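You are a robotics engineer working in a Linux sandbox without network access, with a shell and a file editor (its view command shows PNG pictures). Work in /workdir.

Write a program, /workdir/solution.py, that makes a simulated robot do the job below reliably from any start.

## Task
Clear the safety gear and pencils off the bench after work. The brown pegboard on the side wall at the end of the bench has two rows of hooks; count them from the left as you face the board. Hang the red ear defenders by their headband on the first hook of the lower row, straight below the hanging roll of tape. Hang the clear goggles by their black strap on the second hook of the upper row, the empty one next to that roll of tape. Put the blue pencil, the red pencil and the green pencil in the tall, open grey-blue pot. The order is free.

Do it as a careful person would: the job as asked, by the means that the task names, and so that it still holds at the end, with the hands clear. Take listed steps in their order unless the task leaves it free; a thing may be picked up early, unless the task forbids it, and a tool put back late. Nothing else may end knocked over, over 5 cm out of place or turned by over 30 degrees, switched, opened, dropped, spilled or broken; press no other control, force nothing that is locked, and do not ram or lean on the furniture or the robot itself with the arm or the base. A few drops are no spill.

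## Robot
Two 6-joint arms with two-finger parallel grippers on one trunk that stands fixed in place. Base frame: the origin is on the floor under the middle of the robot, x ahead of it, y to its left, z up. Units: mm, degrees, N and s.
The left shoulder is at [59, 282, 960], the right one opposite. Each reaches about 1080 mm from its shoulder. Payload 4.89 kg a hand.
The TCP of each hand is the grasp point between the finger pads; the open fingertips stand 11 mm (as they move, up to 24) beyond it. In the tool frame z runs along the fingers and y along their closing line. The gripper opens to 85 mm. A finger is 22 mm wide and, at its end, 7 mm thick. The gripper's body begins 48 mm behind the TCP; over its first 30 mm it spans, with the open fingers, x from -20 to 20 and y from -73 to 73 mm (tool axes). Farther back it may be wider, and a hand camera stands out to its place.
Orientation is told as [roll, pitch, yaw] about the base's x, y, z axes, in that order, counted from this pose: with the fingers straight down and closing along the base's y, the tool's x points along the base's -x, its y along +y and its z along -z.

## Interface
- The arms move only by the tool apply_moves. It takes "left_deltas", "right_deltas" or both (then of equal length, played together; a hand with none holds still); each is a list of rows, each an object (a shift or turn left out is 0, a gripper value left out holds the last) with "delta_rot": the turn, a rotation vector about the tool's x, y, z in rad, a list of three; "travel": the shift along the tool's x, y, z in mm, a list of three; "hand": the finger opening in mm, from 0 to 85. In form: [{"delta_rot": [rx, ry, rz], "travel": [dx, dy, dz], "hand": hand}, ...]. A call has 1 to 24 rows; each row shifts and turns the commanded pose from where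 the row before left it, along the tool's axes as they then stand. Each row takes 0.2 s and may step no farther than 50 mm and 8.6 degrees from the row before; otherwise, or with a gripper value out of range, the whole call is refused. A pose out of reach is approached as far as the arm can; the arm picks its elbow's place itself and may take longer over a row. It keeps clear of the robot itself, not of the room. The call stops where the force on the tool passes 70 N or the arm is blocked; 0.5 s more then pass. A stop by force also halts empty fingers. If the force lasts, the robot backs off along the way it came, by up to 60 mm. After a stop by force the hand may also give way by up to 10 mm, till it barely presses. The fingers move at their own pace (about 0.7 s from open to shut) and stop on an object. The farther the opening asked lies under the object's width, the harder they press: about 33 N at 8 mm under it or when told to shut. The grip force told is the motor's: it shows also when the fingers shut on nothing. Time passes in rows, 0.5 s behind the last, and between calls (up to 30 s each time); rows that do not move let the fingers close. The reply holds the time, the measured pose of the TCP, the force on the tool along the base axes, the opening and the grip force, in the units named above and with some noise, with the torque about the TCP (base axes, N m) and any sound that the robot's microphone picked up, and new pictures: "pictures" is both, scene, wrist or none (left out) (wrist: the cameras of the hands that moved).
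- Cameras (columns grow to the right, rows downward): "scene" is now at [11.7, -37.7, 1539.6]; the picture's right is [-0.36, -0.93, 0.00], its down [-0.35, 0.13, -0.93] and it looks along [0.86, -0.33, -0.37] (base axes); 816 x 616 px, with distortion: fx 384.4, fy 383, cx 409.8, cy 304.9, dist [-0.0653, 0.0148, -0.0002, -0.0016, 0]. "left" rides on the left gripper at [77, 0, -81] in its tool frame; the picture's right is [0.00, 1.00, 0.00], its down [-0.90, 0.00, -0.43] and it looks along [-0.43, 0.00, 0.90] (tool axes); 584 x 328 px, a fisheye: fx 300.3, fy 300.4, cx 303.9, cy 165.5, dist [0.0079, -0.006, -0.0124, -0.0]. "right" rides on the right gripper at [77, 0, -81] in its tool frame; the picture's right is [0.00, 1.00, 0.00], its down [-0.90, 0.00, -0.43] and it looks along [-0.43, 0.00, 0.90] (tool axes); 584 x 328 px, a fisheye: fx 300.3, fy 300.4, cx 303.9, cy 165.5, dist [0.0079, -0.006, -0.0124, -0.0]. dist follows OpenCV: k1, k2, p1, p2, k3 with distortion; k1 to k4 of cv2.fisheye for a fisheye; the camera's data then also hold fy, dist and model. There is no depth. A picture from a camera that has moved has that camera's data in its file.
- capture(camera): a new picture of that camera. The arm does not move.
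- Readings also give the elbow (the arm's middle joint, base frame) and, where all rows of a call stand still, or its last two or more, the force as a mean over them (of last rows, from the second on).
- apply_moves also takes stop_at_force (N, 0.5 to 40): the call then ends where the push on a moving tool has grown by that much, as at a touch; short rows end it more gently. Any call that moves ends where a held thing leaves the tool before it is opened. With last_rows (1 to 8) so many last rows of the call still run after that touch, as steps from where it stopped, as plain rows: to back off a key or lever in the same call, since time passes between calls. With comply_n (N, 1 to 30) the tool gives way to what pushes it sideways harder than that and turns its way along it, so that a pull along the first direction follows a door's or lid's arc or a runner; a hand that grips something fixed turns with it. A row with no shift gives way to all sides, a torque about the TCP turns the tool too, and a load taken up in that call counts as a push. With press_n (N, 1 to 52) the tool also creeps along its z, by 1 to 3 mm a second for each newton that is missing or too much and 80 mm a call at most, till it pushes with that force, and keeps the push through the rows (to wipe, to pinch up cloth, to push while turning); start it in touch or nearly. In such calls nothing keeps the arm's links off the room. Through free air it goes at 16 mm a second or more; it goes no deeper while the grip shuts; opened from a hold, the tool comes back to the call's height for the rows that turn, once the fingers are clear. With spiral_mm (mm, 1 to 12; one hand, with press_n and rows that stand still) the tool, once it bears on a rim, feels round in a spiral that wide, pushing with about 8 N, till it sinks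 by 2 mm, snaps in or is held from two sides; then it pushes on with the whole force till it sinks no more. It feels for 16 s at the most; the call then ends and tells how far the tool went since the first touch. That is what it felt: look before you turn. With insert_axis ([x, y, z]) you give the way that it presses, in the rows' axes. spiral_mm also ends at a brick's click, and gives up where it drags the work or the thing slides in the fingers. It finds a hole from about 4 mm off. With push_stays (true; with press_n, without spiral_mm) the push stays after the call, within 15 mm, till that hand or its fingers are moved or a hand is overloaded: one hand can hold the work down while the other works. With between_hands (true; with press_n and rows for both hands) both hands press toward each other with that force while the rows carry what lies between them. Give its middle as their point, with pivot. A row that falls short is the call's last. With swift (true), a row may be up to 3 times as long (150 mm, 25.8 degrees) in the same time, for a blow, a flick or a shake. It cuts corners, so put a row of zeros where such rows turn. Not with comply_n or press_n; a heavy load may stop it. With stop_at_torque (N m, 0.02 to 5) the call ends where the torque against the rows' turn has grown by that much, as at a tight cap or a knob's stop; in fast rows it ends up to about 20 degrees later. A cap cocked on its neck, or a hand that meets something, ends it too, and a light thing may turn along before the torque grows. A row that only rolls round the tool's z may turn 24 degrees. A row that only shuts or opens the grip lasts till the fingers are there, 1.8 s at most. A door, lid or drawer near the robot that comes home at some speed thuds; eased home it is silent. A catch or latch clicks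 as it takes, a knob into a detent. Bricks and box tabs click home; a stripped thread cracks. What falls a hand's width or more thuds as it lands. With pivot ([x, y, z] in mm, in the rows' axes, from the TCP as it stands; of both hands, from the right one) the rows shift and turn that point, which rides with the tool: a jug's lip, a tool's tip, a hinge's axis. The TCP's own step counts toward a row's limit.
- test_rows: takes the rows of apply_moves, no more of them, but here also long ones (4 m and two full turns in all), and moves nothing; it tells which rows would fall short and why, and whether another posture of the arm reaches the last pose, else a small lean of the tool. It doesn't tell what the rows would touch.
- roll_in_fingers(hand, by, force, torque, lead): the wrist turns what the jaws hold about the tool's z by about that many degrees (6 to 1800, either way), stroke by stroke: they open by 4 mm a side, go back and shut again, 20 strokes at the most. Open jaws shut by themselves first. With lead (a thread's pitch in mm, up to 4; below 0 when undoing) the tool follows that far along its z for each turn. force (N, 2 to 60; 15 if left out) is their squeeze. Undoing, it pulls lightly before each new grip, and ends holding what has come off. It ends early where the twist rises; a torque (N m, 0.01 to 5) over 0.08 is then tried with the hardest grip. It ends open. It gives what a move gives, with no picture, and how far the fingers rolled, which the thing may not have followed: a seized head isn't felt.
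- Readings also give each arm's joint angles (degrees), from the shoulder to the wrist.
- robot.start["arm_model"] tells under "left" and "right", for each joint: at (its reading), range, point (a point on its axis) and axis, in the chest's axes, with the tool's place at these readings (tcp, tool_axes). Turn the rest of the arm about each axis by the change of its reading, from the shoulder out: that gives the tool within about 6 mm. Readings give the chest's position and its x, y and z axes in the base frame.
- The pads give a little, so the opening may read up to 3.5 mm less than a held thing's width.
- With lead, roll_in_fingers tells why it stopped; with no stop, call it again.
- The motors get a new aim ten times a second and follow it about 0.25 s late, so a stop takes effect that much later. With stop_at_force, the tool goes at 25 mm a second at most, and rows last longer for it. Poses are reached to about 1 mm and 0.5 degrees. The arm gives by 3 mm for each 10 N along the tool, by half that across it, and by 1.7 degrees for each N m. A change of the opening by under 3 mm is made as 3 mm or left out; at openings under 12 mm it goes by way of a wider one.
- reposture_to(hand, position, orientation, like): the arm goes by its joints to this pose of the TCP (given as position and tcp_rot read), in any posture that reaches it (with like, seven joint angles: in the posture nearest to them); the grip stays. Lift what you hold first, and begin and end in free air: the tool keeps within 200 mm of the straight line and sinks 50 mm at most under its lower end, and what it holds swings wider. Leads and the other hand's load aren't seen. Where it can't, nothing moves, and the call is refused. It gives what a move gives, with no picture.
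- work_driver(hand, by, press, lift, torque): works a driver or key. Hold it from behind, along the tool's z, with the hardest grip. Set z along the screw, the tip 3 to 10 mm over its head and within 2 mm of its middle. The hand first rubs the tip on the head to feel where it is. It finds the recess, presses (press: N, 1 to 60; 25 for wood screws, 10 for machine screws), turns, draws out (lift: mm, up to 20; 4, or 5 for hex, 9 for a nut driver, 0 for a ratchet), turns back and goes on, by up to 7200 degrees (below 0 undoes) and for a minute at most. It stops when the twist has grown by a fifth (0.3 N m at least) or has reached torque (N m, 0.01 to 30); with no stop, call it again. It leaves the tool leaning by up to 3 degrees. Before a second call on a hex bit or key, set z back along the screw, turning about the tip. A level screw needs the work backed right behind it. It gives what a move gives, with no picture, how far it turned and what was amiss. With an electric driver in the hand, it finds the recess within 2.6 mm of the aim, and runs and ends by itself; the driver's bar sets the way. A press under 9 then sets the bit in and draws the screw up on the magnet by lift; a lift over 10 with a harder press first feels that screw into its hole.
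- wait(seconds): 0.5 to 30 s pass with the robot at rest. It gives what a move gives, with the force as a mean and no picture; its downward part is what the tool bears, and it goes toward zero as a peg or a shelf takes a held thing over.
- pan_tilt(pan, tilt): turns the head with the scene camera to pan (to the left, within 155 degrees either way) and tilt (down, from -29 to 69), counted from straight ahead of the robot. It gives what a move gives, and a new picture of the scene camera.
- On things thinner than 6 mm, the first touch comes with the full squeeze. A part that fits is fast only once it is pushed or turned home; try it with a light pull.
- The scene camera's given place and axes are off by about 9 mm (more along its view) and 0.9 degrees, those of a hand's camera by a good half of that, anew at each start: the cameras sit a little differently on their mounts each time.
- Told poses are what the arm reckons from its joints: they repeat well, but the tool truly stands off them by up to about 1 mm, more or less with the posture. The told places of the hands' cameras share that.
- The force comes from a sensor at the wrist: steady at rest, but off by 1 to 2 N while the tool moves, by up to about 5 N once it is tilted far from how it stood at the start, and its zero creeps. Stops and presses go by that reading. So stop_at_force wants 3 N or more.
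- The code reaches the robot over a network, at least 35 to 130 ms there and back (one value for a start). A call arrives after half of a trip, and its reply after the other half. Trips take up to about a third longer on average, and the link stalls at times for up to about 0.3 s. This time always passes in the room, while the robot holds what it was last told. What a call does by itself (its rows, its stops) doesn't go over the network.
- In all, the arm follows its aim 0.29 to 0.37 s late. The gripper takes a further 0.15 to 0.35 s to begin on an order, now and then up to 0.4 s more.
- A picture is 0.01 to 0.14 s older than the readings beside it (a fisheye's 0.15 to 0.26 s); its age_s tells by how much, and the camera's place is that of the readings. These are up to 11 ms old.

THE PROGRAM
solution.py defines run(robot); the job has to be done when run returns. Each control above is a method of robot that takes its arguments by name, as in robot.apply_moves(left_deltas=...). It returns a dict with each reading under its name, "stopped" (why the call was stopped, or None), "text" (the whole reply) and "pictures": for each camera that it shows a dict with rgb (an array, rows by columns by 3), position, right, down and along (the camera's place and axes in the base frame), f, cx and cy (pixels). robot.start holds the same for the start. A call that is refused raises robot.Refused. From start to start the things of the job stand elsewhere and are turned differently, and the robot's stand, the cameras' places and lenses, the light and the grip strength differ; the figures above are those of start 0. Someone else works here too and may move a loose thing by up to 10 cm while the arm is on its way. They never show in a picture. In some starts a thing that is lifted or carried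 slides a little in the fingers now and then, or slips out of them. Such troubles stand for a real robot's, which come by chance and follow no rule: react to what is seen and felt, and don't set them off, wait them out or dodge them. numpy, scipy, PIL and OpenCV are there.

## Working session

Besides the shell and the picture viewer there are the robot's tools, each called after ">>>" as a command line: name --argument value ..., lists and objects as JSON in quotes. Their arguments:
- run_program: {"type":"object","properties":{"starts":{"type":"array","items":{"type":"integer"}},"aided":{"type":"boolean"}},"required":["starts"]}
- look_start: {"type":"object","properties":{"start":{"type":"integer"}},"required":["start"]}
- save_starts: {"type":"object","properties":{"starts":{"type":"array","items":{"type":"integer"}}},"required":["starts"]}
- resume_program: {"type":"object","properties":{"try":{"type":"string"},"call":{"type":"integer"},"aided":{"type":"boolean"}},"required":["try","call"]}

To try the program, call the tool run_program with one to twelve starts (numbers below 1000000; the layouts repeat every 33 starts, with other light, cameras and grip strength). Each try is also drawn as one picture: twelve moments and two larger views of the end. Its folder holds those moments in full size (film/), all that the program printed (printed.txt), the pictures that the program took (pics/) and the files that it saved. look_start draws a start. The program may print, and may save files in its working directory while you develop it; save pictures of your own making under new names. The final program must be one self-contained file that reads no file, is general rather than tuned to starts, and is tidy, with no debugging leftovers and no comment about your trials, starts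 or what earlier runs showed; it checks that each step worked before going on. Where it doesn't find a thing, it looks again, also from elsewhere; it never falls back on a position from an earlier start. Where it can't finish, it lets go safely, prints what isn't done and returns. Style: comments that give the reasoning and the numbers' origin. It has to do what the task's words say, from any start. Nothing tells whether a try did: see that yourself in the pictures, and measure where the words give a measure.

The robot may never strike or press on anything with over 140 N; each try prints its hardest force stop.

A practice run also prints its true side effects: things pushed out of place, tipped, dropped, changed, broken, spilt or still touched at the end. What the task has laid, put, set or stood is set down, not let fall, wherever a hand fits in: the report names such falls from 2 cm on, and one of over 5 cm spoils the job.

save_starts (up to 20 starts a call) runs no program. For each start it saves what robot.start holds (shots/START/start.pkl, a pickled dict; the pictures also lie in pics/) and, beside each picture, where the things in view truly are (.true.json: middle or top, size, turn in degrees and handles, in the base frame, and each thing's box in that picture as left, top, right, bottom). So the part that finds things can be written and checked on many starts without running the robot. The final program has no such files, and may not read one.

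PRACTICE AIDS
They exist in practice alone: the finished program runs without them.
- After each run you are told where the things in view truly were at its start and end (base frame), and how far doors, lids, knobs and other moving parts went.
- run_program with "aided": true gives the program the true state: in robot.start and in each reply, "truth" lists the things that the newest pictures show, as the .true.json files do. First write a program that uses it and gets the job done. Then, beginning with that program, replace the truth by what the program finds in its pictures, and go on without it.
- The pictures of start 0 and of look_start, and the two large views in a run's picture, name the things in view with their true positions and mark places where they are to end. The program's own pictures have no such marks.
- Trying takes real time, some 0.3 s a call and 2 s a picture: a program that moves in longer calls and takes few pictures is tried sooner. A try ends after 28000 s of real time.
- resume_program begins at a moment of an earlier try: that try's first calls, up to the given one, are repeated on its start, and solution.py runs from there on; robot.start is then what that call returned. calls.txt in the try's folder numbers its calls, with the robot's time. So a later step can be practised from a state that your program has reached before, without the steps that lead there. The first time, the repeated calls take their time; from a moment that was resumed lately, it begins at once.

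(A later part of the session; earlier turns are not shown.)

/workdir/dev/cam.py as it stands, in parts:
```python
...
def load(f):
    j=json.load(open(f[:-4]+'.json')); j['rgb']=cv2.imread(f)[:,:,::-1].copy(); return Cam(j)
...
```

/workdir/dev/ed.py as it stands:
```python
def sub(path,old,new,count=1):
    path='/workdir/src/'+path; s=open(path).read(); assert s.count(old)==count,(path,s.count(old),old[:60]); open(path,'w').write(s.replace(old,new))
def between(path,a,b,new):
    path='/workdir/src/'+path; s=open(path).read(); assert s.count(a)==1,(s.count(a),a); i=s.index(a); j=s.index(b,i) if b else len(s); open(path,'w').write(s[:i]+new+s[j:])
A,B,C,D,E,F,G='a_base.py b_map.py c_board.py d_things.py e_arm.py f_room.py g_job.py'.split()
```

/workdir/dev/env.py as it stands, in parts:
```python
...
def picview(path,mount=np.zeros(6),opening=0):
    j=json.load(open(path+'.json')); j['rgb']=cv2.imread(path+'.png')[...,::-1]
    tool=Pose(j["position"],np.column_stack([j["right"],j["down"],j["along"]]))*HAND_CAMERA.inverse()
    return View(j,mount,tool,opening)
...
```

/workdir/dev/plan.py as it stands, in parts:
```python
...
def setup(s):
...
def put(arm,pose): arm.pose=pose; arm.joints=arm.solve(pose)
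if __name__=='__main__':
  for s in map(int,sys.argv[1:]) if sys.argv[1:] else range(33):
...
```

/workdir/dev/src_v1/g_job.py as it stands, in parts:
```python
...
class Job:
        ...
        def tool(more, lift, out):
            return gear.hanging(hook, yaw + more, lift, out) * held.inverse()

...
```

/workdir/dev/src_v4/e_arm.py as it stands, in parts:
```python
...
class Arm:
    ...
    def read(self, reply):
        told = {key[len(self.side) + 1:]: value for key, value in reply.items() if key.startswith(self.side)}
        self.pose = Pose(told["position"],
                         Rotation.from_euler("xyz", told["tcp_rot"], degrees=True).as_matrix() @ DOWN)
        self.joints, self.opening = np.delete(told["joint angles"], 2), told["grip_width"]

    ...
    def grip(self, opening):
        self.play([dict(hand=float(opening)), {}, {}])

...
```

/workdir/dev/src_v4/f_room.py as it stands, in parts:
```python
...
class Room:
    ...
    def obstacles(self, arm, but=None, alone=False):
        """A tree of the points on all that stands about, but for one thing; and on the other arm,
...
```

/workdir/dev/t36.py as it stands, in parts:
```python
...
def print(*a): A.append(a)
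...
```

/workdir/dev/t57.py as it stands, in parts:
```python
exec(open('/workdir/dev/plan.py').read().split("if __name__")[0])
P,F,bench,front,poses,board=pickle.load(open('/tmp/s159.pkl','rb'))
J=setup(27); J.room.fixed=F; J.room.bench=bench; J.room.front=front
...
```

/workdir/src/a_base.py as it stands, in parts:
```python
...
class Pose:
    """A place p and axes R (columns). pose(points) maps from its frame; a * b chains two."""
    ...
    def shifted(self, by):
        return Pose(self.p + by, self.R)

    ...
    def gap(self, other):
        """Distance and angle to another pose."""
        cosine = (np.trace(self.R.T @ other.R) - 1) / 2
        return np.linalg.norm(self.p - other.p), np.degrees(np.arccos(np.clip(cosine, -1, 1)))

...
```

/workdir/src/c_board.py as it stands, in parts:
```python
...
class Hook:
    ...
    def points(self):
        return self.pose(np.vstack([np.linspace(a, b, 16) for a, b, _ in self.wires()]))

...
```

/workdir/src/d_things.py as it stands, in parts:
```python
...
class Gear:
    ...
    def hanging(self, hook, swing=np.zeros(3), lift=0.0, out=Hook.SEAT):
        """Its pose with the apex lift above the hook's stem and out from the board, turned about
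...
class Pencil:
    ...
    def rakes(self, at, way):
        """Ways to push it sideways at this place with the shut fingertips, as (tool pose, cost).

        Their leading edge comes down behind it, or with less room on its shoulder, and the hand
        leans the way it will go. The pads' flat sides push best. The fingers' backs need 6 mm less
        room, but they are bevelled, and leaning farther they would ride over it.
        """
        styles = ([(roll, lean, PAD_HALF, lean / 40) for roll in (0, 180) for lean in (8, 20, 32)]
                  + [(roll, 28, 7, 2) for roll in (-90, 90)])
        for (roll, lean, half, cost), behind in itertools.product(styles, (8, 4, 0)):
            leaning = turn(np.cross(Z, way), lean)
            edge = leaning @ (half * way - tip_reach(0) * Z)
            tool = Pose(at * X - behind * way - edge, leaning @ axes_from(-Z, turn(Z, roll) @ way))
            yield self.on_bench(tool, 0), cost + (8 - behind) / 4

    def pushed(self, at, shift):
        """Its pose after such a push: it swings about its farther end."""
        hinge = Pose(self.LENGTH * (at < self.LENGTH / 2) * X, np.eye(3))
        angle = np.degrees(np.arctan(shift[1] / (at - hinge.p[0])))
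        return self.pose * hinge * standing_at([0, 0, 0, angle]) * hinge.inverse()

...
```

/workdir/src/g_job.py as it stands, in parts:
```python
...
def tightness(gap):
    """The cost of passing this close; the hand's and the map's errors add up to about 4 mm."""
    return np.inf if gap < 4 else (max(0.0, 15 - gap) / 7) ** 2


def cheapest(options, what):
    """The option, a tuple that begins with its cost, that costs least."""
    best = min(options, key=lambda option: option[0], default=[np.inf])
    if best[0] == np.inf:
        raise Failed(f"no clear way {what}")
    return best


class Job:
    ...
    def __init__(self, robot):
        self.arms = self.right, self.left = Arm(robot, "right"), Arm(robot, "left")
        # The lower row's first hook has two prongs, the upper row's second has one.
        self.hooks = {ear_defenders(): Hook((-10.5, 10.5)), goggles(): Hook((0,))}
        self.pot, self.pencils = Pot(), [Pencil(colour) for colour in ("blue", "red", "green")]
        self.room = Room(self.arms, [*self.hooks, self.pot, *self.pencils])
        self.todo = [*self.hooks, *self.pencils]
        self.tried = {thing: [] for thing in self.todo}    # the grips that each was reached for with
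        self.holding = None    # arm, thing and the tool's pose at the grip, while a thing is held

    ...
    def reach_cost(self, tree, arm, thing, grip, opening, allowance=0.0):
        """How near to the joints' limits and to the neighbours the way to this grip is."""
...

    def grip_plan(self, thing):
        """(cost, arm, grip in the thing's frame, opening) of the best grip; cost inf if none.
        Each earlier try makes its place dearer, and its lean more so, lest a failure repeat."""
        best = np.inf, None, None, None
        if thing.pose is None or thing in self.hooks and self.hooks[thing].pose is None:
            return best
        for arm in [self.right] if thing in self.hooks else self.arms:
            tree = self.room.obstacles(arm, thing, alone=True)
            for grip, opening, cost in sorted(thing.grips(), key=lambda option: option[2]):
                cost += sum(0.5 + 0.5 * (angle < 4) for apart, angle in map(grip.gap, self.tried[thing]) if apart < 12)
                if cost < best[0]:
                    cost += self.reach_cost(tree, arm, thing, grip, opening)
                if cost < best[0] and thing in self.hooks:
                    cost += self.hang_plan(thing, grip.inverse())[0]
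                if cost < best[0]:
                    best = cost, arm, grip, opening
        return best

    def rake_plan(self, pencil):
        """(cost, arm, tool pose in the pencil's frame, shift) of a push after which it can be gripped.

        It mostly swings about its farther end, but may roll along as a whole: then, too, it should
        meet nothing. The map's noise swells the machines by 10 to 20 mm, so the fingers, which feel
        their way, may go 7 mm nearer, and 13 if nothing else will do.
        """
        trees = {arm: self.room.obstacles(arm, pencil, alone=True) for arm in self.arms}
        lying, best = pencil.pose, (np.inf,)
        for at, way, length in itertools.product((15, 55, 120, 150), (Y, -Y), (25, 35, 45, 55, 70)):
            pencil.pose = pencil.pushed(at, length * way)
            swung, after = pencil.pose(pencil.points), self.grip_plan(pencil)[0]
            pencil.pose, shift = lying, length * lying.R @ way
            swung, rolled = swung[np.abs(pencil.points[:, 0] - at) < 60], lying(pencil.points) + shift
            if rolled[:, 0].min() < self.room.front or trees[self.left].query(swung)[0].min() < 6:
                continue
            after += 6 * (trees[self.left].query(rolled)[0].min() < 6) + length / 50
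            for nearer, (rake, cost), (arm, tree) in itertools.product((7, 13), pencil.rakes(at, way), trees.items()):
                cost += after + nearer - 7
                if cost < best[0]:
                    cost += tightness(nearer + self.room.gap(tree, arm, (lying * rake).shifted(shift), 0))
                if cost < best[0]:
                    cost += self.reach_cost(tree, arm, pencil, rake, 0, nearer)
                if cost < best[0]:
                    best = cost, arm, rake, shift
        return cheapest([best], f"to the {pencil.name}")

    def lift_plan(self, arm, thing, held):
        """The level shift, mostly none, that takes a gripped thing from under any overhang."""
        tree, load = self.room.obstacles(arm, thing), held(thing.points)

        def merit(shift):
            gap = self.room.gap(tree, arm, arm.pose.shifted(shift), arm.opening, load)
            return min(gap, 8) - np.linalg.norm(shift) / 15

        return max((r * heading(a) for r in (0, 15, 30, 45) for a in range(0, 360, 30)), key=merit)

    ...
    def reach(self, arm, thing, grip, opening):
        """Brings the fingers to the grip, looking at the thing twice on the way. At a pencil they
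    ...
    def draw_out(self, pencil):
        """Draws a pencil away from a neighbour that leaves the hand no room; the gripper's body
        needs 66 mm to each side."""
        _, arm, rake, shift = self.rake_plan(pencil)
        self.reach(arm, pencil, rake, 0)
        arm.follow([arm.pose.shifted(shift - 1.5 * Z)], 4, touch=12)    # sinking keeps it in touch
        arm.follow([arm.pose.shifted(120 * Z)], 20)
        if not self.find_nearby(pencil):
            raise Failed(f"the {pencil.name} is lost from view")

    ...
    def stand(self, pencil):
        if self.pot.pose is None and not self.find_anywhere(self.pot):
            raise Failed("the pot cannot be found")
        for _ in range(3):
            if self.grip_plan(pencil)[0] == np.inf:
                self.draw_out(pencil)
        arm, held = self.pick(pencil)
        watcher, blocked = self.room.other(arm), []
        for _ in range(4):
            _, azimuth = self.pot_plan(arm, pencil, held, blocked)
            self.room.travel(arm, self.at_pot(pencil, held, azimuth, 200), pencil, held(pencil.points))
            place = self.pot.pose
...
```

```bash
cd /workdir; ls runs/022_start159; cat runs/022_start159/calls.txt | cut -c1-170 | sed -n 150,420p; ls runs/022_start159/pics | tr '\n' ' ' | sed 's/[0-9]*_[a-z]*.json//g'
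```

```text
calls.txt
film
film.png
pics
printed.txt
solution.py
150 421.1 s apply_moves
151 426.7 s apply_moves
152 429.3 s apply_moves
153 430.2 s apply_moves
154 436.6 s apply_moves
155 438.6 s apply_moves
156 444.2 s apply_moves
157 449.0 s apply_moves
158 449.9 s apply_moves
159 454.4 s apply_moves
160 455.3 s apply_moves
161 458.2 s apply_moves
162 460.7 s apply_moves
163 462.0 s apply_moves
164 463.8 s apply_moves
165 465.8 s apply_moves
166 469.1 s apply_moves
167 474.7 s apply_moves
168 480.2 s apply_moves
169 481.4 s apply_moves
170 487.0 s apply_moves
171 488.4 s apply_moves
172 489.3 s apply_moves
173 491.0 s apply_moves
174 498.1 s apply_moves
175 501.5 s apply_moves
176 502.4 s apply_moves
177 504.1 s apply_moves
178 507.8 s apply_moves
179 513.3 s apply_moves
180 517.2 s apply_moves
181 522.3 s apply_moves
182 523.2 s apply_moves
183 538.1 s apply_moves
184 541.2 s apply_moves
185 542.1 s apply_moves
186 546.6 s apply_moves
187 547.5 s apply_moves
188 550.4 s apply_moves
189 552.0 s apply_moves
190 553.3 s apply_moves
191 555.7 s apply_moves
192 558.2 s apply_moves
193 561.1 s apply_moves
194 562.0 s apply_moves
195 564.3 s apply_moves
196 565.2 s apply_moves
197 567.3 s apply_moves
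198 568.2 s apply_moves
199 570.3 s apply_moves
200 571.2 s apply_moves
201 584.8 s apply_moves
202 588.7 s apply_moves
203 589.6 s apply_moves
204 594.1 s apply_moves
205 595.0 s apply_moves
206 597.9 s apply_moves
207 599.3 s apply_moves
208 600.6 s apply_moves
209 603.1 s apply_moves
210 605.5 s apply_moves
211 608.4 s apply_moves
212 609.3 s apply_moves
213 611.6 s apply_moves
214 612.5 s apply_moves
215 614.6 s apply_moves
216 615.5 s apply_moves
217 617.6 s apply_moves
218 618.5 s apply_moves
219 631.1 s apply_moves
220 635.0 s apply_moves
221 635.9 s apply_moves
222 640.4 s apply_moves
223 641.3 s apply_moves
224 644.3 s apply_moves
225 645.7 s apply_moves
226 647.0 s apply_moves
227 649.4 s apply_moves
228 651.9 s apply_moves
229 654.8 s apply_moves
230 655.7 s apply_moves
231 658.0 s apply_moves
232 658.9 s apply_moves
233 661.0 s apply_moves
234 661.9 s apply_moves
235 664.0 s apply_moves
236 664.9 s apply_moves
237 666.8 s apply_moves
238 668.1 s apply_moves
239 671.4 s apply_moves
240 672.3 s apply_moves
241 674.6 s apply_moves
242 675.5 s apply_moves
243 677.6 s apply_moves
244 678.5 s apply_moves
245 680.6 s apply_moves
246 681.5 s apply_moves
247 694.3 s apply_moves
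248 698.2 s apply_moves
249 699.1 s apply_moves
250 703.6 s apply_moves
251 704.4 s apply_moves
252 707.6 s apply_moves
253 709.1 s apply_moves
254 710.3 s apply_moves
255 712.8 s apply_moves
256 715.3 s apply_moves
257 718.2 s apply_moves
258 719.1 s apply_moves
259 721.4 s apply_moves
260 722.3 s apply_moves
261 724.4 s apply_moves
262 725.2 s apply_moves
263 727.4 s apply_moves
264 728.2 s apply_moves
265 740.6 s apply_moves
266 744.5 s apply_moves
267 745.4 s apply_moves
268 749.9 s apply_moves
269 750.7 s apply_moves
270 753.7 s apply_moves
271 755.0 s apply_moves
272 756.2 s apply_moves
273 758.7 s apply_moves
274 761.2 s apply_moves
275 764.1 s apply_moves
276 765.0 s apply_moves
277 767.3 s apply_moves
278 768.2 s apply_moves
279 770.3 s apply_moves
280 771.1 s apply_moves
281 773.3 s apply_moves
282 774.1 s apply_moves
283 785.6 s apply_moves
284 789.5 s apply_moves
285 790.4 s apply_moves
286 794.9 s apply_moves
287 795.7 s apply_moves
288 798.7 s apply_moves
289 800.2 s apply_moves
290 801.5 s apply_moves
291 804.0 s apply_moves
292 806.4 s apply_moves
293 809.4 s apply_moves
294 810.2 s apply_moves
295 812.5 s apply_moves
296 813.4 s apply_moves
297 815.5 s apply_moves
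298 816.4 s apply_moves
299 818.5 s apply_moves
300 819.4 s apply_moves
301 821.3 s apply_moves
302 822.6 s apply_moves
303 825.9 s apply_moves
304 826.7 s apply_moves
305 829.1 s apply_moves
306 829.9 s apply_moves
307 832.1 s apply_moves
308 832.9 s apply_moves
309 835.1 s apply_moves
310 835.9 s apply_moves
311 848.0 s apply_moves
312 852.0 s apply_moves
313 852.8 s apply_moves
314 857.3 s apply_moves
315 858.2 s apply_moves
316 861.2 s apply_moves
317 862.7 s apply_moves
318 863.9 s apply_moves
319 866.4 s apply_moves
320 868.9 s apply_moves
321 871.8 s apply_moves
322 872.6 s apply_moves
323 875.0 s apply_moves
324 875.9 s apply_moves
325 878.0 s apply_moves
326 878.9 s apply_moves
327 881.0 s apply_moves
328 881.8 s apply_moves
329 894.0 s apply_moves
330 898.0 s apply_moves
331 898.8 s apply_moves
332 903.3 s apply_moves
333 904.2 s apply_moves
334 907.1 s apply_moves
335 908.5 s apply_moves
336 909.8 s apply_moves
337 912.2 s apply_moves
338 914.7 s apply_moves
339 917.6 s apply_moves
340 918.5 s apply_moves
341 920.8 s apply_moves
342 921.7 s apply_moves
343 923.8 s apply_moves
344 924.7 s apply_moves
345 926.8 s apply_moves
346 927.7 s apply_moves
347 940.0 s apply_moves
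348 943.9 s apply_moves
349 944.8 s apply_moves
350 949.3 s apply_moves
351 950.2 s apply_moves
352 953.2 s apply_moves
353 954.6 s apply_moves
354 955.9 s apply_moves
355 958.3 s apply_moves
356 960.8 s apply_moves
357 963.7 s apply_moves
358 964.6 s apply_moves
359 966.9 s apply_moves
360 967.8 s apply_moves
361 969.9 s apply_moves
362 970.8 s apply_moves
363 972.9 s apply_moves
364 973.8 s apply_moves
365 975.7 s apply_moves
366 977.0 s apply_moves
367 980.3 s apply_moves
368 981.2 s apply_moves
369 983.5 s apply_moves
370 984.4 s apply_moves
371 986.5 s apply_moves
372 987.3 s apply_moves
373 989.5 s apply_moves
374 990.3 s apply_moves
375 1002.4 s apply_moves
376 1006.3 s apply_moves
377 1007.2 s apply_moves
378 1011.7 s apply_moves
379 1012.5 s apply_moves
380 1015.5 s apply_moves
381 1017.0 s apply_moves
382 1018.3 s apply_moves
383 1020.8 s apply_moves
384 1023.2 s apply_moves
385 1026.2 s apply_moves
386 1027.0 s apply_moves
387 1029.3 s apply_moves
388 1030.2 s apply_moves
389 1032.4 s apply_moves
390 1033.2 s apply_moves
391 1035.4 s apply_moves
392 1036.2 s apply_moves
393 1048.8 s apply_moves
394 1052.7 s apply_moves
395 1053.6 s apply_moves
396 1058.1 s apply_moves
397 1058.9 s apply_moves
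398 1061.9 s apply_moves
399 1063.2 s apply_moves
400 1064.4 s apply_moves
401 1066.9 s apply_moves
402 1069.3 s apply_moves
403 1072.3 s apply_moves
404 1073.1 s apply_moves
405 1075.5 s apply_moves
406 1076.3 s apply_moves
407 1078.5 s apply_moves
408 1079.3 s apply_moves
409 1081.5 s apply_moves
410 1082.3 s apply_moves
411 1094.2 s apply_moves
412 1098.1 s apply_moves
413 1099.0 s apply_moves
414 1103.5 s apply_moves
415 1104.4 s apply_moves
416 1107.3 s apply_moves
417 1108.6 s apply_moves
418 1109.9 s apply_moves
419 1112.4 s apply_moves
420 1114.8 s apply_moves
 000_left.png  000_right.png  000_scene.png  002_right.png  005_right.png  007_left.png  010_left.png  016_left.png  018_left.png  021_left.png  023_left.png  026_left.png  028_left.png  031_left.png  037_right.png  039_right.png  042_right.png  044_right.png  047_right.png  049_right.png  053_right.png  056_right.png  059_right.png  061_right.png  064_right.png  067_right.png  069_right.png  072_right.png  074_right.png  078_right.png  080_right.png  084_right.png  089_right.png  092_right.png  098_right.png  103_right.png  105_right.png  108_right.png  120_right.png  125_right.png  127_right.png  133_right.png  138_right.png  140_right.png  142_right.png  153_right.png  160_left.png  162_left.png  175_right.png  179_right.png  188_left.png  194_right.png  196_right.png  209_left.png  214_left.png  220_left.png  224_left.png  226_left.png  233_left.png  235_left.png  238_left.png  240_left.png  243_left.png  245_left.png  253_left.png  255_left.png  257_left.png  259_left.png  263_left.png  265_left.png  272_left.png  274_left.png  276_left.png  278_left.png  283_left.png  285_left.png  287_left.png  289_left.png  292_left.png  295_left.png  302_left.png  304_left.png  306_left.png  308_left.png  312_left.png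  314_left.png  321_left.png  323_left.png  325_left.png  327_left.png  331_left.png  333_left.png  340_left.png  342_left.png  344_left.png  346_left.png  350_left.png  353_left.png  355_left.png  357_left.png  360_left.png  362_left.png  369_left.png  372_left.png  374_left.png  376_left.png  379_left.png  381_left.png  388_left.png  390_left.png  393_left.png  395_left.png  398_left.png  400_left.png  407_left.png  409_left.png  411_left.png  414_left.png  418_left.png  420_left.png  422_left.png  424_left.png  427_left.png  429_left.png  437_left.png  439_left.png  441_left.png  443_left.png  446_left.png  448_left.png  455_left.png  457_left.png  460_left.png  462_left.png  465_left.png  467_left.png  474_left.png  476_left.png  478_left.png  480_left.png  484_left.png  487_left.png  489_left.png  491_left.png  494_left.png  496_left.png  503_left.png  505_left.png  507_left.png  509_left.png  513_left.png  515_left.png  522_left.png  524_left.png  526_left.png  528_left.png  531_left.png  533_left.png  541_left.png  543_left.png  545_left.png  547_left.png  555_right.png  558_right.png  562_left.png  564_left.png  566_left.png  570_left.png  572_left.png  574_left.png  576_left.png  579_left.png  581_left.png  588_left.png  590_left.png  592_left.png  594_left.png  598_left.png  600_left.png  607_left.png  609_left.png  611_left.png  613_left.png  616_left.png  618_left.png  625_left.png  627_left.png  630_left.png  632_left.png  636_left.png  638_left.png  640_left.png  642_left.png  645_left.png  647_left.png  654_left.png  656_left.png  658_left.png  660_left.png  664_left.png  666_left.png  673_left.png  675_left.png  677_left.png  679_left.png  682_left.png  684_left.png  691_left.png  693_left.png  695_left.png  697_left.png  702_left.png  704_left.png  706_left.png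  708_left.png  711_left.png  713_left.png  720_left.png  722_left.png  724_left.png  726_left.png  729_left.png  731_left.png  739_left.png  741_left.png  743_left.png  745_left.png  748_left.png  750_left.png  757_left.png  759_left.png  761_left.png  763_left.png  767_left.png  769_left.png  781_right.png  785_right.png  793_left.png  798_right.png  801_right.png  804_left.png 
```

```bash
cd /workdir; cat dev/env.py; python - <<'EOF'
import cv2,numpy as np
d='runs/022_start159/pics/'
n=['220_left','224_left','226_left','233_left','240_left','243_left','245_left','263_left','265_left','757_left','767_left','769_left']
im=[cv2.putText(cv2.imread(d+k+'.png'),k,(5,20),0,0.6,(0,255,255),2) for k in n]
cv2.imwrite('pics/s.png',np.vstack([np.hstack(im[i:i+3]) for i in range(0,12,3)]))
EOF
```

```text
import glob,pickle,json,time,sys
for f in sorted(glob.glob('/workdir/src/*.py')): exec(compile(open(f).read(),f,'exec'))
def tool_of(r,side): return Pose(r[side+'_position'],Rotation.from_euler('xyz',r[side+'_tcp_rot'],degrees=True).as_matrix()@DOWN)
def mkview(r,side,mount=np.zeros(6)):
    if side=='scene': return View(r['pictures'][side])
    return View(r['pictures'][side],mount,tool_of(r,side),r[side+'_grip_width'])
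def truth(s):
    T={}
    for c in ['scene','left','right']:
        for t in json.load(open(f'/workdir/shots/{s%33}/pics/000_{c}.true.json'))['things']: T[(t['name'],tuple(t.get('centre',t.get('top'))))]=t
    return list(T.values())
def dataset(path):
    D=pickle.load(open(path+'/data.pkl','rb')); M={}
    for side,k in(('right','calR'),('left','calL')): M[side]=calibrate([mkview(r,side) for r in D[k]])
    V={}
    for k,rs in D.items():
        side=list(rs[0]['pictures'])[0]; V[k]=[mkview(r,side,M.get(side)) for r in rs]
    return V,M
def drawcloud(P,k=1.):
    P=P[np.argsort(P[:,2])]; im=np.zeros((int(620*k),int(1400*k),3),np.uint8); col=cv2.applyColorMap(np.clip((P[:,2]-845)*1.2,0,255).astype(np.uint8),cv2.COLORMAP_TURBO)[:,0]
    u=((650-P[:,1])*k).astype(int); v=((1130-P[:,0])*k).astype(int); ok=(u>=0)&(v>=0)&(u<im.shape[1]-1)&(v<im.shape[0]-1)
    for a in(0,1):
        for b in(0,1): im[v[ok]+a,u[ok]+b]=col[ok]
    return im
def picview(path,mount=np.zeros(6),opening=0):
    j=json.load(open(path+'.json')); j['rgb']=cv2.imread(path+'.png')[...,::-1]
    tool=Pose(j["position"],np.column_stack([j["right"],j["down"],j["along"]]))*HAND_CAMERA.inverse()
    return View(j,mount,tool,opening)
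def overlay(v,pts,k=1.5,col=(0,255,0),im=None):
    if im is None: im=cv2.resize(v.rgb[...,::-1].astype(np.uint8),None,fx=k,fy=k,interpolation=cv2.INTER_CUBIC)
    for p in v.project(np.reshape(pts,(-1,3))): cv2.circle(im,tuple(((p+.5)*k-.5).round().astype(int).tolist()),1,col,-1)
    return im
def sheet(ims,cols,out='/workdir/pics/s.png'):
    ims=list(ims)
    while len(ims)%cols: ims.append(ims[0]*0)
    cv2.imwrite(out,np.vstack([np.hstack(ims[i:i+cols]) for i in range(0,len(ims),cols)]))
_R={}
def recs(run):
    if run not in _R:
        R=pickle.load(open(f'/workdir/runs/{run}/rec.pkl','rb')); pics=sorted(p[:-4] for p in glob.glob(f'/workdir/runs/{run}/pics/*.png') if '/000_' not in p)
        pics.sort(key=lambda p:int(p.split('/')[-1].split('_')[0]))
        for n,p in zip([n for n in R if 'view' in R[n]],pics): R[n]['pic']=p
        _R[run]=R
    return _R[run]
def looks(run,within=''): return [n for n,r in recs(run).items() if 'view' in r and within in ' '.join(r['stack'])]
def recview(run,n):
    r=recs(run)[n]; side,mount,p,Rm,op=r['view']; path=r['pic']; assert path.endswith(side)
    j=json.load(open(path+'.json')); j['rgb']=cv2.imread(path+'.png')[...,::-1]
    return View(j,mount,Pose(p,Rm),op)
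def label(im,t): cv2.putText(im,str(t),(4,16),0,.55,(0,255,255),1); return im
```

View /workdir/pics/s.png

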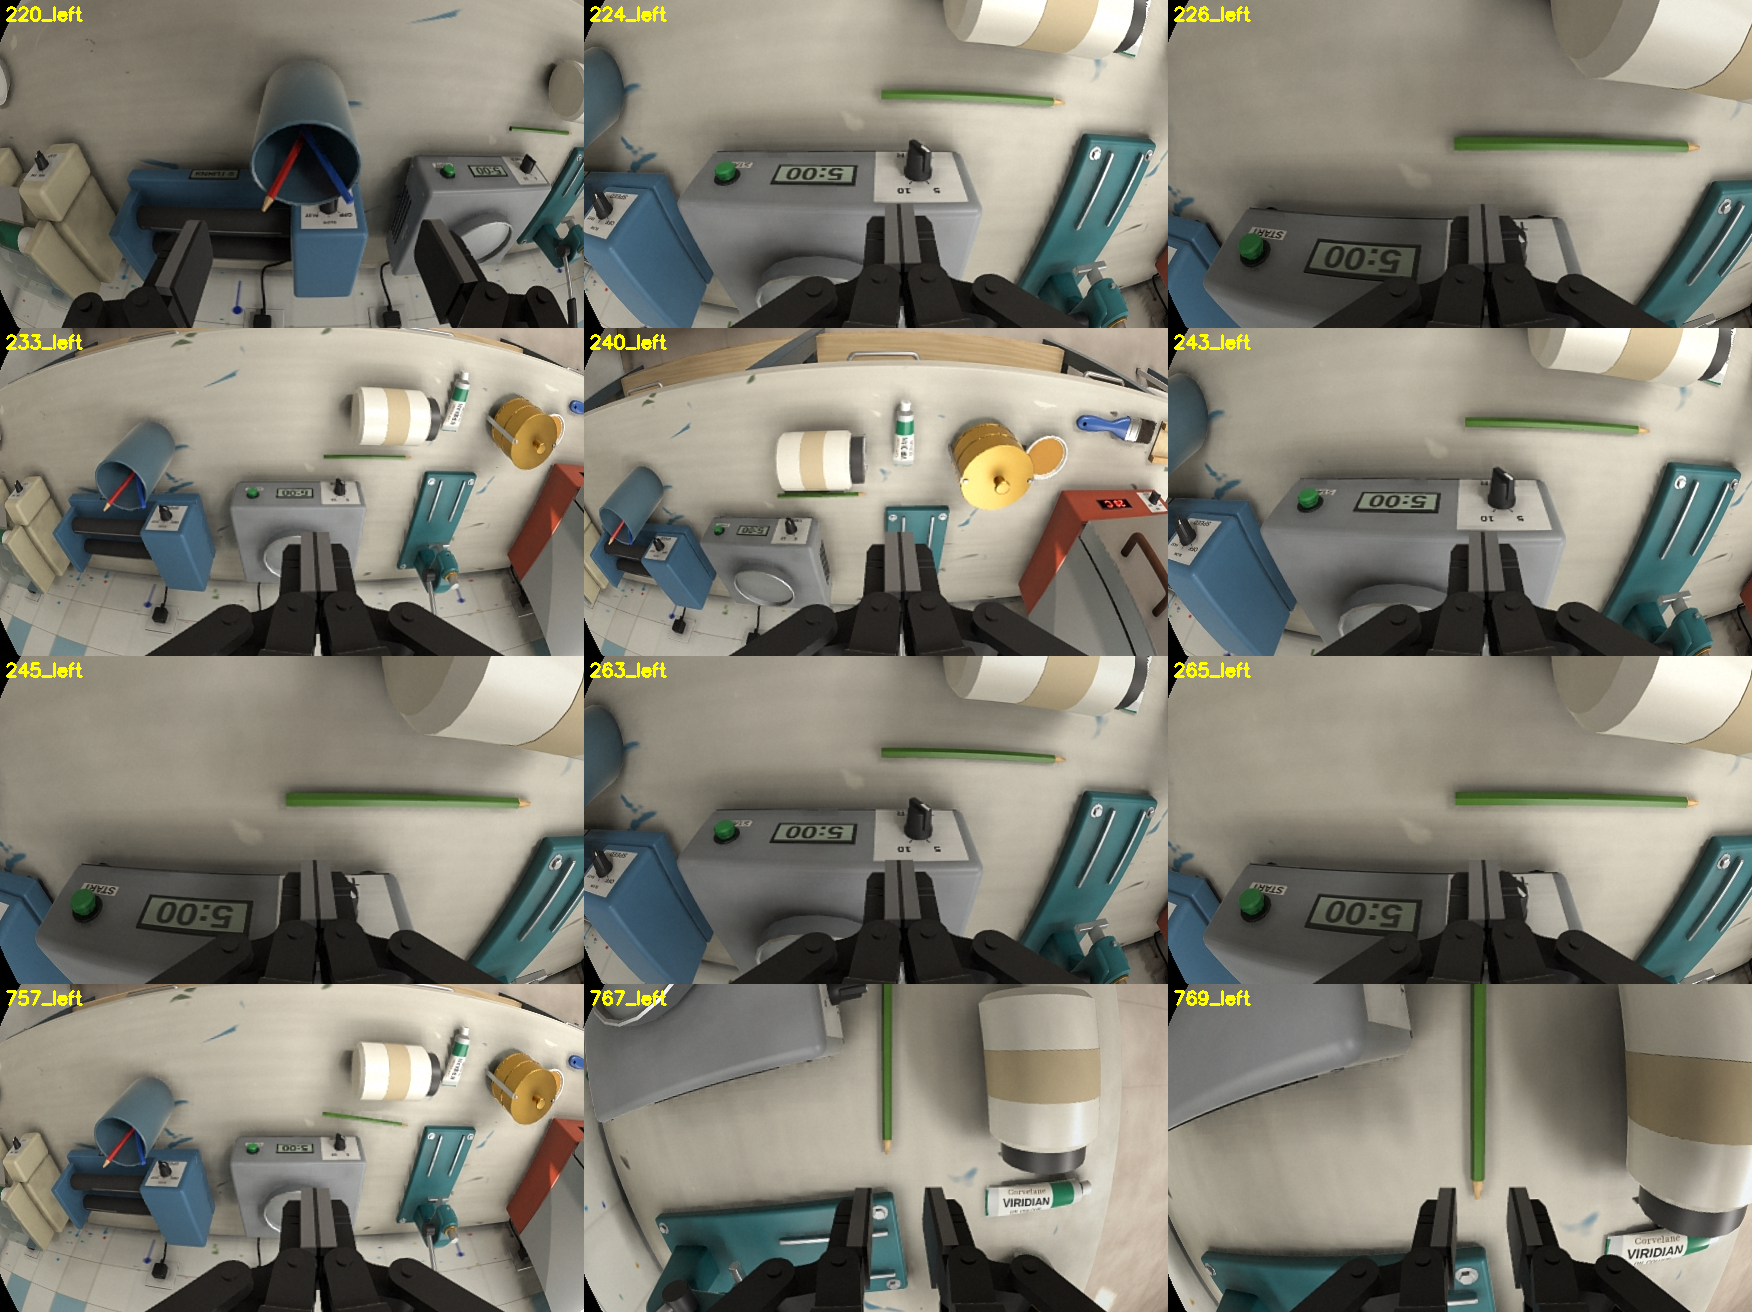

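```bash
cd /workdir; for r in runs/*_start27 runs/*_start60 runs/*_start30 runs/*_start63 runs/*_start96 runs/*_start129 runs/*_start162; do echo "== $r $(wc -l < $r/calls.txt)"; grep -E "reach.* 0$|pencil:|reach.*pencil|All done|Not done" $r/printed.txt | cut -c1-140; done; cat dev/wrap.py; cat dev/t38.py
```

```text
== runs/006_start27 58
== runs/015_start60 307
[254] green pencil: the green pencil is not where it was
[307] All done.
== runs/016_start60 19
== runs/006_start30 58
== runs/014_start30 666
[150] red pencil: the left arm finds too few places to look from
[212] red pencil: the red pencil cannot be found on the bench
[265] red pencil: the red pencil cannot be found on the bench
[318] red pencil: the red pencil cannot be found on the bench
[371] red pencil: the red pencil cannot be found on the bench
[400] blue pencil: the left arm finds too few places to look from
[462] blue pencil: the blue pencil cannot be found on the bench
[515] blue pencil: the blue pencil cannot be found on the bench
[568] blue pencil: the blue pencil cannot be found on the bench
[621] blue pencil: the blue pencil cannot be found on the bench
[623] green pencil: no clear way to the green pencil
[633] green pencil: no clear way to the green pencil
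[643] green pencil: no clear way to the green pencil
[653] green pencil: no clear way to the green pencil
[663] green pencil: no clear way to the green pencil
[666] Not done: blue pencil, red pencil, green pencil
== runs/015_start63 583
[377] green pencil: the green pencil is lost from view
[446] green pencil: not found
[569] green pencil: not found
[583] Not done: green pencil
== runs/017_start96 247
[247] All done.
== runs/020_start129 268
green pencil: the grip has missed the green pencil
All done.
== runs/022_start162 248
green pencil: not where it was last seen
green pencil: the left arm was stopped: stopped in row 8 (left hand): the held thing left the tool; the commanded pose is now the measured o
All done.


_run=run
def run(robot):
    import pickle,builtins,sys,traceback
    global print
    log=open('log.txt','w'); rec={}; n=[0]
    def print(*a):
        s=' '.join(map(str,a)); log.write(f'[{n[0]}] '+s.split('; the commanded')[0]+'\n'); log.flush()
        if not s.startswith('   '): builtins.print(f'[{n[0]}]',s[:150])
    class P:
        start=robot.start; Refused=robot.Refused
        def __getattr__(s,k):
            def f(**kw):
                r=getattr(robot,k)(**kw); n[0]+=1
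                st=[x.name for x in traceback.extract_stack()[:-1] if x.filename==__file__ or 'solution' in x.filename]
                rec[n[0]]=dict({a:b for a,b in r.items() if a!='pictures'},kw=kw,stack=st)
                return r
            return f
    look=Arm.look
    def look2(self):
        v=look(self); rec[n[0]]['view']=(self.side,self.mount,self.pose.p,self.pose.R,self.opening); return v
    Arm.look=look2
    sv=Job.survey
    def sv2(self):
        sv(self); np.save('fixed.npy',self.room.fixed.astype(np.float32))
    Job.survey=sv2
    for cls,name in((Gear,'held_fit'),(Gear,'refit'),(Gear,'hangs_on'),(Pencil,'held_fit'),(Pencil,'refit')):
        def wrap(fn,name):
            def g(self,*a):
                pk=lambda x:(x.p,x.R) if isinstance(x,Pose) else (x.pose.p,x.pose.R) if isinstance(x,Hook) else None
                d=rec[n[0]].setdefault('fit',dict(name=self.name,fn=name,pose=pk(self.pose),args=[pk(x) for x in a]))
                r=fn(self,*a); d['out']=pk(r); d['after']=pk(self.pose); return r
            return g
        setattr(cls,name,wrap(getattr(cls,name),name))
    try: _run(P())
    finally: pickle.dump(rec,open('rec.pkl','wb'))
__name__='x'
exec(open('/workdir/dev/plan.py').read())
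kind=sys.argv[1]; rng=np.random.default_rng(int(sys.argv[2])); bad=[]; tot=0; t0=time.time()
starts=sorted({int(p.split('start')[1].split('/')[0]) for p in glob.glob('/workdir/runs/01[578]_*/fixed.npy')})
while time.time()-t0<500:
    s=int(rng.choice(starts)); J=setup(s); J.room.front=shift(s)[0]+80
    i=rng.integers(2) if kind=='gear' else 2+rng.integers(3); t=J.todo[i]
    if kind!='gear':
        for g in J.hooks: g.pose=None
    d=rng.uniform(55,100)*heading(rng.uniform(0,360)); t.pose=t.pose.shifted(d); P=t.pose(t.points)
    tree=J.room.obstacles(J.right,t,alone=True)
    flat=cKDTree(tree.data[:,:2])
    if flat.query(P[:,:2])[0].min()<5 or P[:,0].min()<J.room.front: continue
    tot+=1; c=J.grip_plan(t)[0]; note=''
    if c==np.inf:
        for o in J.todo:
            if o is not t: o.pose=None
        c2=J.grip_plan(t)[0]; note=f'alone {c2:.1f}'
        if c2==np.inf and kind!='gear':
            try: note+=f' rake {J.rake_plan(t)[0]:.1f}'
            except Failed: note+=' NO RAKE'
        print(s,i,d[:2].round(),P.mean(0)[:2].round(),note,flush=True)
print(kind,'total',tot)
```

```bash
cd /workdir; for r in runs/015_start60 runs/015_start63 runs/017_start96; do echo "== $r"; grep -E "reach.*pencil|find green|pencil:" $r/log.txt | cut -c1-140 | head -30; done; ls runs/*/fixed.npy | sed 's/.*start//; s/\/.*//' | tr '\n' ' '; python - <<'EOF'
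exec(open('/workdir/dev/env.py').read())
d='/workdir/runs/022_start159/pics/'
for n in ['224_left','226_left','245_left','265_left','741_left','748_left','750_left','767_left','769_left']:
    v=picview(d+n); print(n,v.tool.p.round(1),v.tool.R[:,2].round(2),v.tool.R[:,0].round(2))
EOF
```

```text
== runs/015_start60
[38]    find green pencil 0.27 792.0 375.0 90
[201]    reach red pencil left [-0.3 -0.2  2.5] [148.  -0.  21.] 22
[231]    reach blue pencil right [ 0.1 -0.2  2. ] [12.  0. 22.] 22
[254] green pencil: the green pencil is not where it was
[265]    find green pencil 0.28 794.9633796124522 443.0844659435993 90
[274]    reach green pencil left [ 0.8 -0.1  2.7] [148.  -0.  21.] 16
== runs/015_start63
[38]    find green pencil 0.28 800.0 221.0 102
[314]    reach red pencil left [ 0.7 -0.3 -3.5] [13.  0. 21.] 22
[339]    reach blue pencil left [ 0.1  0.4 -3.6] [148.  -0.  21.] 22
[366]    reach green pencil left [-0.   0.  -0.6] [120.   3.  21.] 0
[377]    find green pencil 0.18 737.8106808243472 213.92832543734607 93
[377] green pencil: the green pencil is lost from view
[387]    find green pencil 0.18 737.8106808243472 211.92832543734607 93
[409]    find green pencil 0.17 738.0 213.0 93
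[423]    find green pencil 0.06 874.0 165.0 90
[434]    find green pencil 0.17 740.0 213.0 93
[446]    find green pencil 0.07 848.0 53.0 69
[446] green pencil: not found
[532]    find green pencil 0.17 738.0 213.0 93
[546]    find green pencil 0.06 872.0 113.0 90
[557]    find green pencil 0.17 740.0 213.0 93
[569]    find green pencil 0.07 856.0 53.0 78
[569] green pencil: not found
== runs/017_start96
[38]    find green pencil 0.28 804.0 225.0 102
[149]    reach red pencil left [ 0.4 -0.1 -0.3] [13.  0. 21.] 22
[174]    reach blue pencil left [ 0.6  0.1 -0. ] [148.  -0.  21.] 22
[201]    reach green pencil left [-0.5  0.4  2.9] [120.   3.  21.] 0
[212]    find green pencil 0.18 760.4096198616514 214.6316553561468 96
[221]    reach green pencil left [-0.4  0.5 -0.2] [148.   0.  20.] 22
14 2 20 30 35 47 51 60 62 63 39 49 56 57 61 96 37 38 40 41 42 44 45 46 48 50 52 54 52 54 130 224_left [ 800.2  304.3 1017.2] [ 0.14  0.   -0.99] [-0.99 -0.01 -0.14]
226_left [803.5 309.5 930.9] [ 0.14  0.   -0.99] [-0.99 -0.01 -0.14]
245_left [803.1 309.7 931.7] [ 0.14  0.01 -0.99] [-0.99 -0.01 -0.14]
265_left [803.7 308.7 932.1] [ 0.14  0.01 -0.99] [-0.99 -0.01 -0.14]
741_left [ 554.8  342.3 1217. ] [ 0.21  0.   -0.98] [-0.98  0.   -0.21]
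748_left [ 779.6  410.4 1016.3] [-0.14  0.   -0.99] [-0.99 -0.01  0.14]
750_left [780.8 412.1 932.1] [-0.14  0.   -0.99] [-0.99 -0.01  0.14]
767_left [ 819.6  437.  1016.4] [-0.01 -0.1  -0.99] [-0.15 -0.98  0.11]
769_left [823.5 438.5 931.2] [-0.01 -0.1  -0.99] [-0.15 -0.98  0.11]
```

```bash
cd /workdir; cp -r src dev/src_v5; cat > dev/t58.py <<'EOF'
exec(open('/workdir/dev/plan.py').read().split("if __name__")[0])
for s in (30,63,96,60,159,14,47,20):
    if s==159:
        P,F,bench,front,poses,board=pickle.load(open('/tmp/s159.pkl','rb')); J=setup(27); J.room.fixed=F; J.room.bench=bench; J.room.front=front; J.pencils[2].pose=Pose(*poses[5])
    else: J=setup(s); J.room.front=shift(s)[0]+80
    for g in J.hooks: g.pose=g.hanging(J.hooks[g]); J.todo.remove(g)
    for a in J.arms: put(a,a.home); a.opening=8
    costs=[J.grip_plan(p)[0] for p in J.pencils]; p=J.pencils[int(np.argmax(costs))]
    for o in J.pencils:
        if o is not p: o.pose=None
    print(s,p.name,np.round(costs,1),p.pose.p.round())
    if J.grip_plan(p)[0]<4: continue
    for k in range(3):
        t=time.time()
        try: c,a,G,sh=J.rake_plan(p)
        except Failed as e: print('   ',e); break
        print(f'    {a.side} {c:.1f} {G.p.round()} z{G.R[:,2].round(2)} x{G.R[:,0].round(1)} {sh[:2].round()} {time.time()-t:.0f}s',flush=True); J.tried[p].append(G)
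EOF
echo OLD; sed 's/range(3)/range(1)/' dev/t58.py > /tmp/t58a.py; python /tmp/t58a.py
python - <<'EOF'
exec(open('/workdir/dev/ed.py').read())
sub(D,"itertools.product(styles, (8, 4, 0))","itertools.product(styles, (8, 4))")
sub(G,'''    def grip_plan(self, thing):
        """(cost, arm, grip in the thing's frame, opening) of the best grip; cost inf if none.
        Each earlier try makes its place dearer, and its lean more so, lest a failure repeat."""
''','''    def repeat_cost(self, thing, tool):
        """Each earlier try makes its place dearer, and its lean more so, lest a failure repeat."""
        return sum(0.5 + 0.5 * (angle < 4) for apart, angle in map(tool.gap, self.tried[thing]) if apart < 12)

    def grip_plan(self, thing):
        """(cost, arm, grip in the thing's frame, opening) of the best grip; cost inf if none."""
''')
sub(G,"cost += sum(0.5 + 0.5 * (angle < 4) for apart, angle in map(grip.gap, self.tried[thing]) if apart < 12)\n","cost += self.repeat_cost(thing, grip)\n")
between(G,"    def rake_plan(self, pencil):","    def lift_plan",'''    def grip_cost_at(self, thing, pose):
        """What the best grip would cost if the thing lay there."""
        actual, thing.pose = thing.pose, pose
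        cost, thing.pose = self.grip_plan(thing)[0], actual
        return cost

    def rake_plan(self, pencil):
        """(cost, arm, tool pose in the pencil's frame, shift) of a push after which it can be gripped.

        It mostly swings about its farther end, but may roll along as a whole: then, too, it had
        better meet nothing and have a grip. The map's noise swells the machines by 10 to 20 mm, so
        the fingers, which feel their way, may go 7 mm nearer, and 13 if nothing else will do.
        """
        trees = {arm: self.room.obstacles(arm, pencil, alone=True) for arm in self.arms}
        best = (np.inf,)
        for at, way, length in itertools.product((15, 55, 120, 150), (Y, -Y), (25, 35, 45, 55, 70)):
            shift = length * pencil.pose.R @ way
            swung, rolled = pencil.pushed(at, length * way), pencil.pose.shifted(shift)
            driven = swung(pencil.points[np.abs(pencil.points[:, 0] - at) < 60])
            if rolled(pencil.points)[:, 0].min() < self.room.front or trees[self.left].query(driven)[0].min() < 6:
                continue
            after = self.grip_cost_at(pencil, swung) + length / 50
            if after < best[0]:
                after += 2 * (trees[self.left].query(rolled(pencil.points))[0].min() < 6)
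                after += min(self.grip_cost_at(pencil, rolled), 4)
            for nearer, (rake, cost), (arm, tree) in itertools.product((7, 13), pencil.rakes(at, way), trees.items()):
                cost += after + nearer - 7 + 3 * self.repeat_cost(pencil, rake)
                if cost < best[0]:
                    cost += tightness(nearer + self.room.gap(tree, arm, (pencil.pose * rake).shifted(shift), 0))
                if cost < best[0]:
                    cost += self.reach_cost(tree, arm, pencil, rake, 0, nearer)
                if cost < best[0]:
                    best = cost, arm, rake, shift
        return cheapest([best], f"to the {pencil.name}")

''')
sub(G,'''        self.reach(arm, pencil, rake, 0)
''','''        self.tried[pencil].append(rake)
        self.reach(arm, pencil, rake, 0)
''')
sub(G,"# the grips that each was reached for with","# the tool poses that each was reached for with")
EOF
echo NEW; python dev/t58.py
```

```text
OLD
30 green pencil [1.7 0.8 inf] [794. 302. 854.]
    left 12.7 [120.   5.  23.] z[ 0.    0.53 -0.85] x[ 0.  -0.8 -0.5] [-68. -15.] 17s
63 green pencil [1.7 0.8 inf] [794. 302. 854.]
    left 18.0 [120.   5.  23.] z[ 0.    0.53 -0.85] x[ 0.  -0.8 -0.5] [-68. -15.] 18s
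96 green pencil [1.7 0.8 inf] [794. 302. 854.]
    left 14.1 [120.  -1.  21.] z[ 0.    0.47 -0.88] x[ 1. -0. -0.] [-54. -11.] 16s
60 blue pencil [4.  1.7 2.8] [716.  82. 854.]
159 green pencil [4.  1.7 inf] [793. 288. 855.]
    left 6.2 [15. -8. 22.] z[ 0.   -0.14 -0.99] x[ 0.   1.  -0.1] [-25.  -0.] 11s
14 green pencil [1.  1.9 inf] [779. 119. 854.]
    left 3.6 [ 55. -10.  23.] z[ 0.   -0.34 -0.94] x[ 0.   0.9 -0.3] [-53.  16.] 16s
47 green pencil [1.  1.9 inf] [779. 119. 854.]
    left 2.7 [ 55. -16.  22.] z[ 0.   -0.14 -0.99] x[ 0.   1.  -0.1] [-53.  16.] 16s
20 green pencil [1.  1.4 inf] [828. 121. 854.]
    left 6.2 [150.  -3.  21.] z[ 0.   -0.47 -0.88] x[-1.  0. -0.] [-55.  -6.] 23s
NEW
30 green pencil [1.7 0.8 inf] [794. 302. 854.]
    left 10.2 [120.   5.  23.] z[ 0.    0.53 -0.85] x[ 0.  -0.8 -0.5] [-68. -15.] 9s
    left 11.8 [120.   5.  23.] z[ 0.    0.53 -0.85] x[0.  0.8 0.5] [-68. -15.] 9s
    left 13.9 [120.   6.  23.] z[ 0.    0.34 -0.94] x[ 0.  -0.9 -0.3] [-68. -15.] 10s
63 green pencil [1.7 0.8 inf] [794. 302. 854.]
    left 16.4 [120.   5.  23.] z[ 0.    0.53 -0.85] x[ 0.  -0.8 -0.5] [-68. -15.] 9s
    left 17.6 [150.   5.  23.] z[ 0.    0.53 -0.85] x[ 0.  -0.8 -0.5] [-68. -15.] 9s
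    left 19.0 [120.   5.  23.] z[ 0.    0.53 -0.85] x[0.  0.8 0.5] [-68. -15.] 9s
96 green pencil [1.7 0.8 inf] [794. 302. 854.]
    left 12.4 [120.  -1.  21.] z[ 0.    0.47 -0.88] x[ 1. -0. -0.] [-68. -15.] 7s
    left 15.4 [120.  -1.  21.] z[ 0.    0.47 -0.88] x[ 1. -0. -0.] [-68. -15.] 9s
    left 15.4 [150.   5.  23.] z[ 0.    0.53 -0.85] x[ 0.  -0.8 -0.5] [-68. -15.] 9s
60 blue pencil [4.  1.7 2.8] [716.  82. 854.]
159 green pencil [4.  1.7 inf] [793. 288. 855.]
    left 4.7 [120.  16.  22.] z[ 0.    0.14 -0.99] x[0.  1.  0.1] [25.  0.] 6s
    left 5.0 [150.  16.  22.] z[ 0.    0.14 -0.99] x[0.  1.  0.1] [25.  0.] 6s
    left 6.9 [150.  10.  23.] z[ 0.    0.34 -0.94] x[0.  0.9 0.3] [35.  0.] 6s
14 green pencil [1.  1.9 inf] [779. 119. 854.]
    left 4.9 [ 55. -10.  23.] z[ 0.   -0.34 -0.94] x[ 0.   0.9 -0.3] [-67.  20.] 12s
    left 6.5 [ 55. -16.  22.] z[ 0.   -0.14 -0.99] x[ 0.   1.  -0.1] [-67.  20.] 13s
    left 7.0 [120. -10.  23.] z[ 0.   -0.34 -0.94] x[ 0.   0.9 -0.3] [-67.  20.] 13s
47 green pencil [1.  1.9 inf] [779. 119. 854.]
    left 4.0 [ 55. -16.  22.] z[ 0.   -0.14 -0.99] x[ 0.   1.  -0.1] [-67.  20.] 11s
    left 5.5 [55. -1. 23.] z[ 0.   -0.53 -0.85] x[ 0.   0.8 -0.5] [-67.  20.] 12s
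    left 6.8 [120. -10.  23.] z[ 0.   -0.34 -0.94] x[ 0.   0.9 -0.3] [-67.  20.] 11s
20 green pencil [1.  1.4 inf] [828. 121. 854.]
    left 7.4 [150.  -3.  21.] z[ 0.   -0.47 -0.88] x[-1.  0. -0.] [-70.  -7.] 11s
    left 8.7 [120.  -3.  21.] z[ 0.   -0.47 -0.88] x[-1.  0. -0.] [-70.  -7.] 11s
    left 9.5 [150.  -6.  23.] z[ 0.   -0.34 -0.94] x[ 0.   0.9 -0.3] [-70.  -7.] 12s
```

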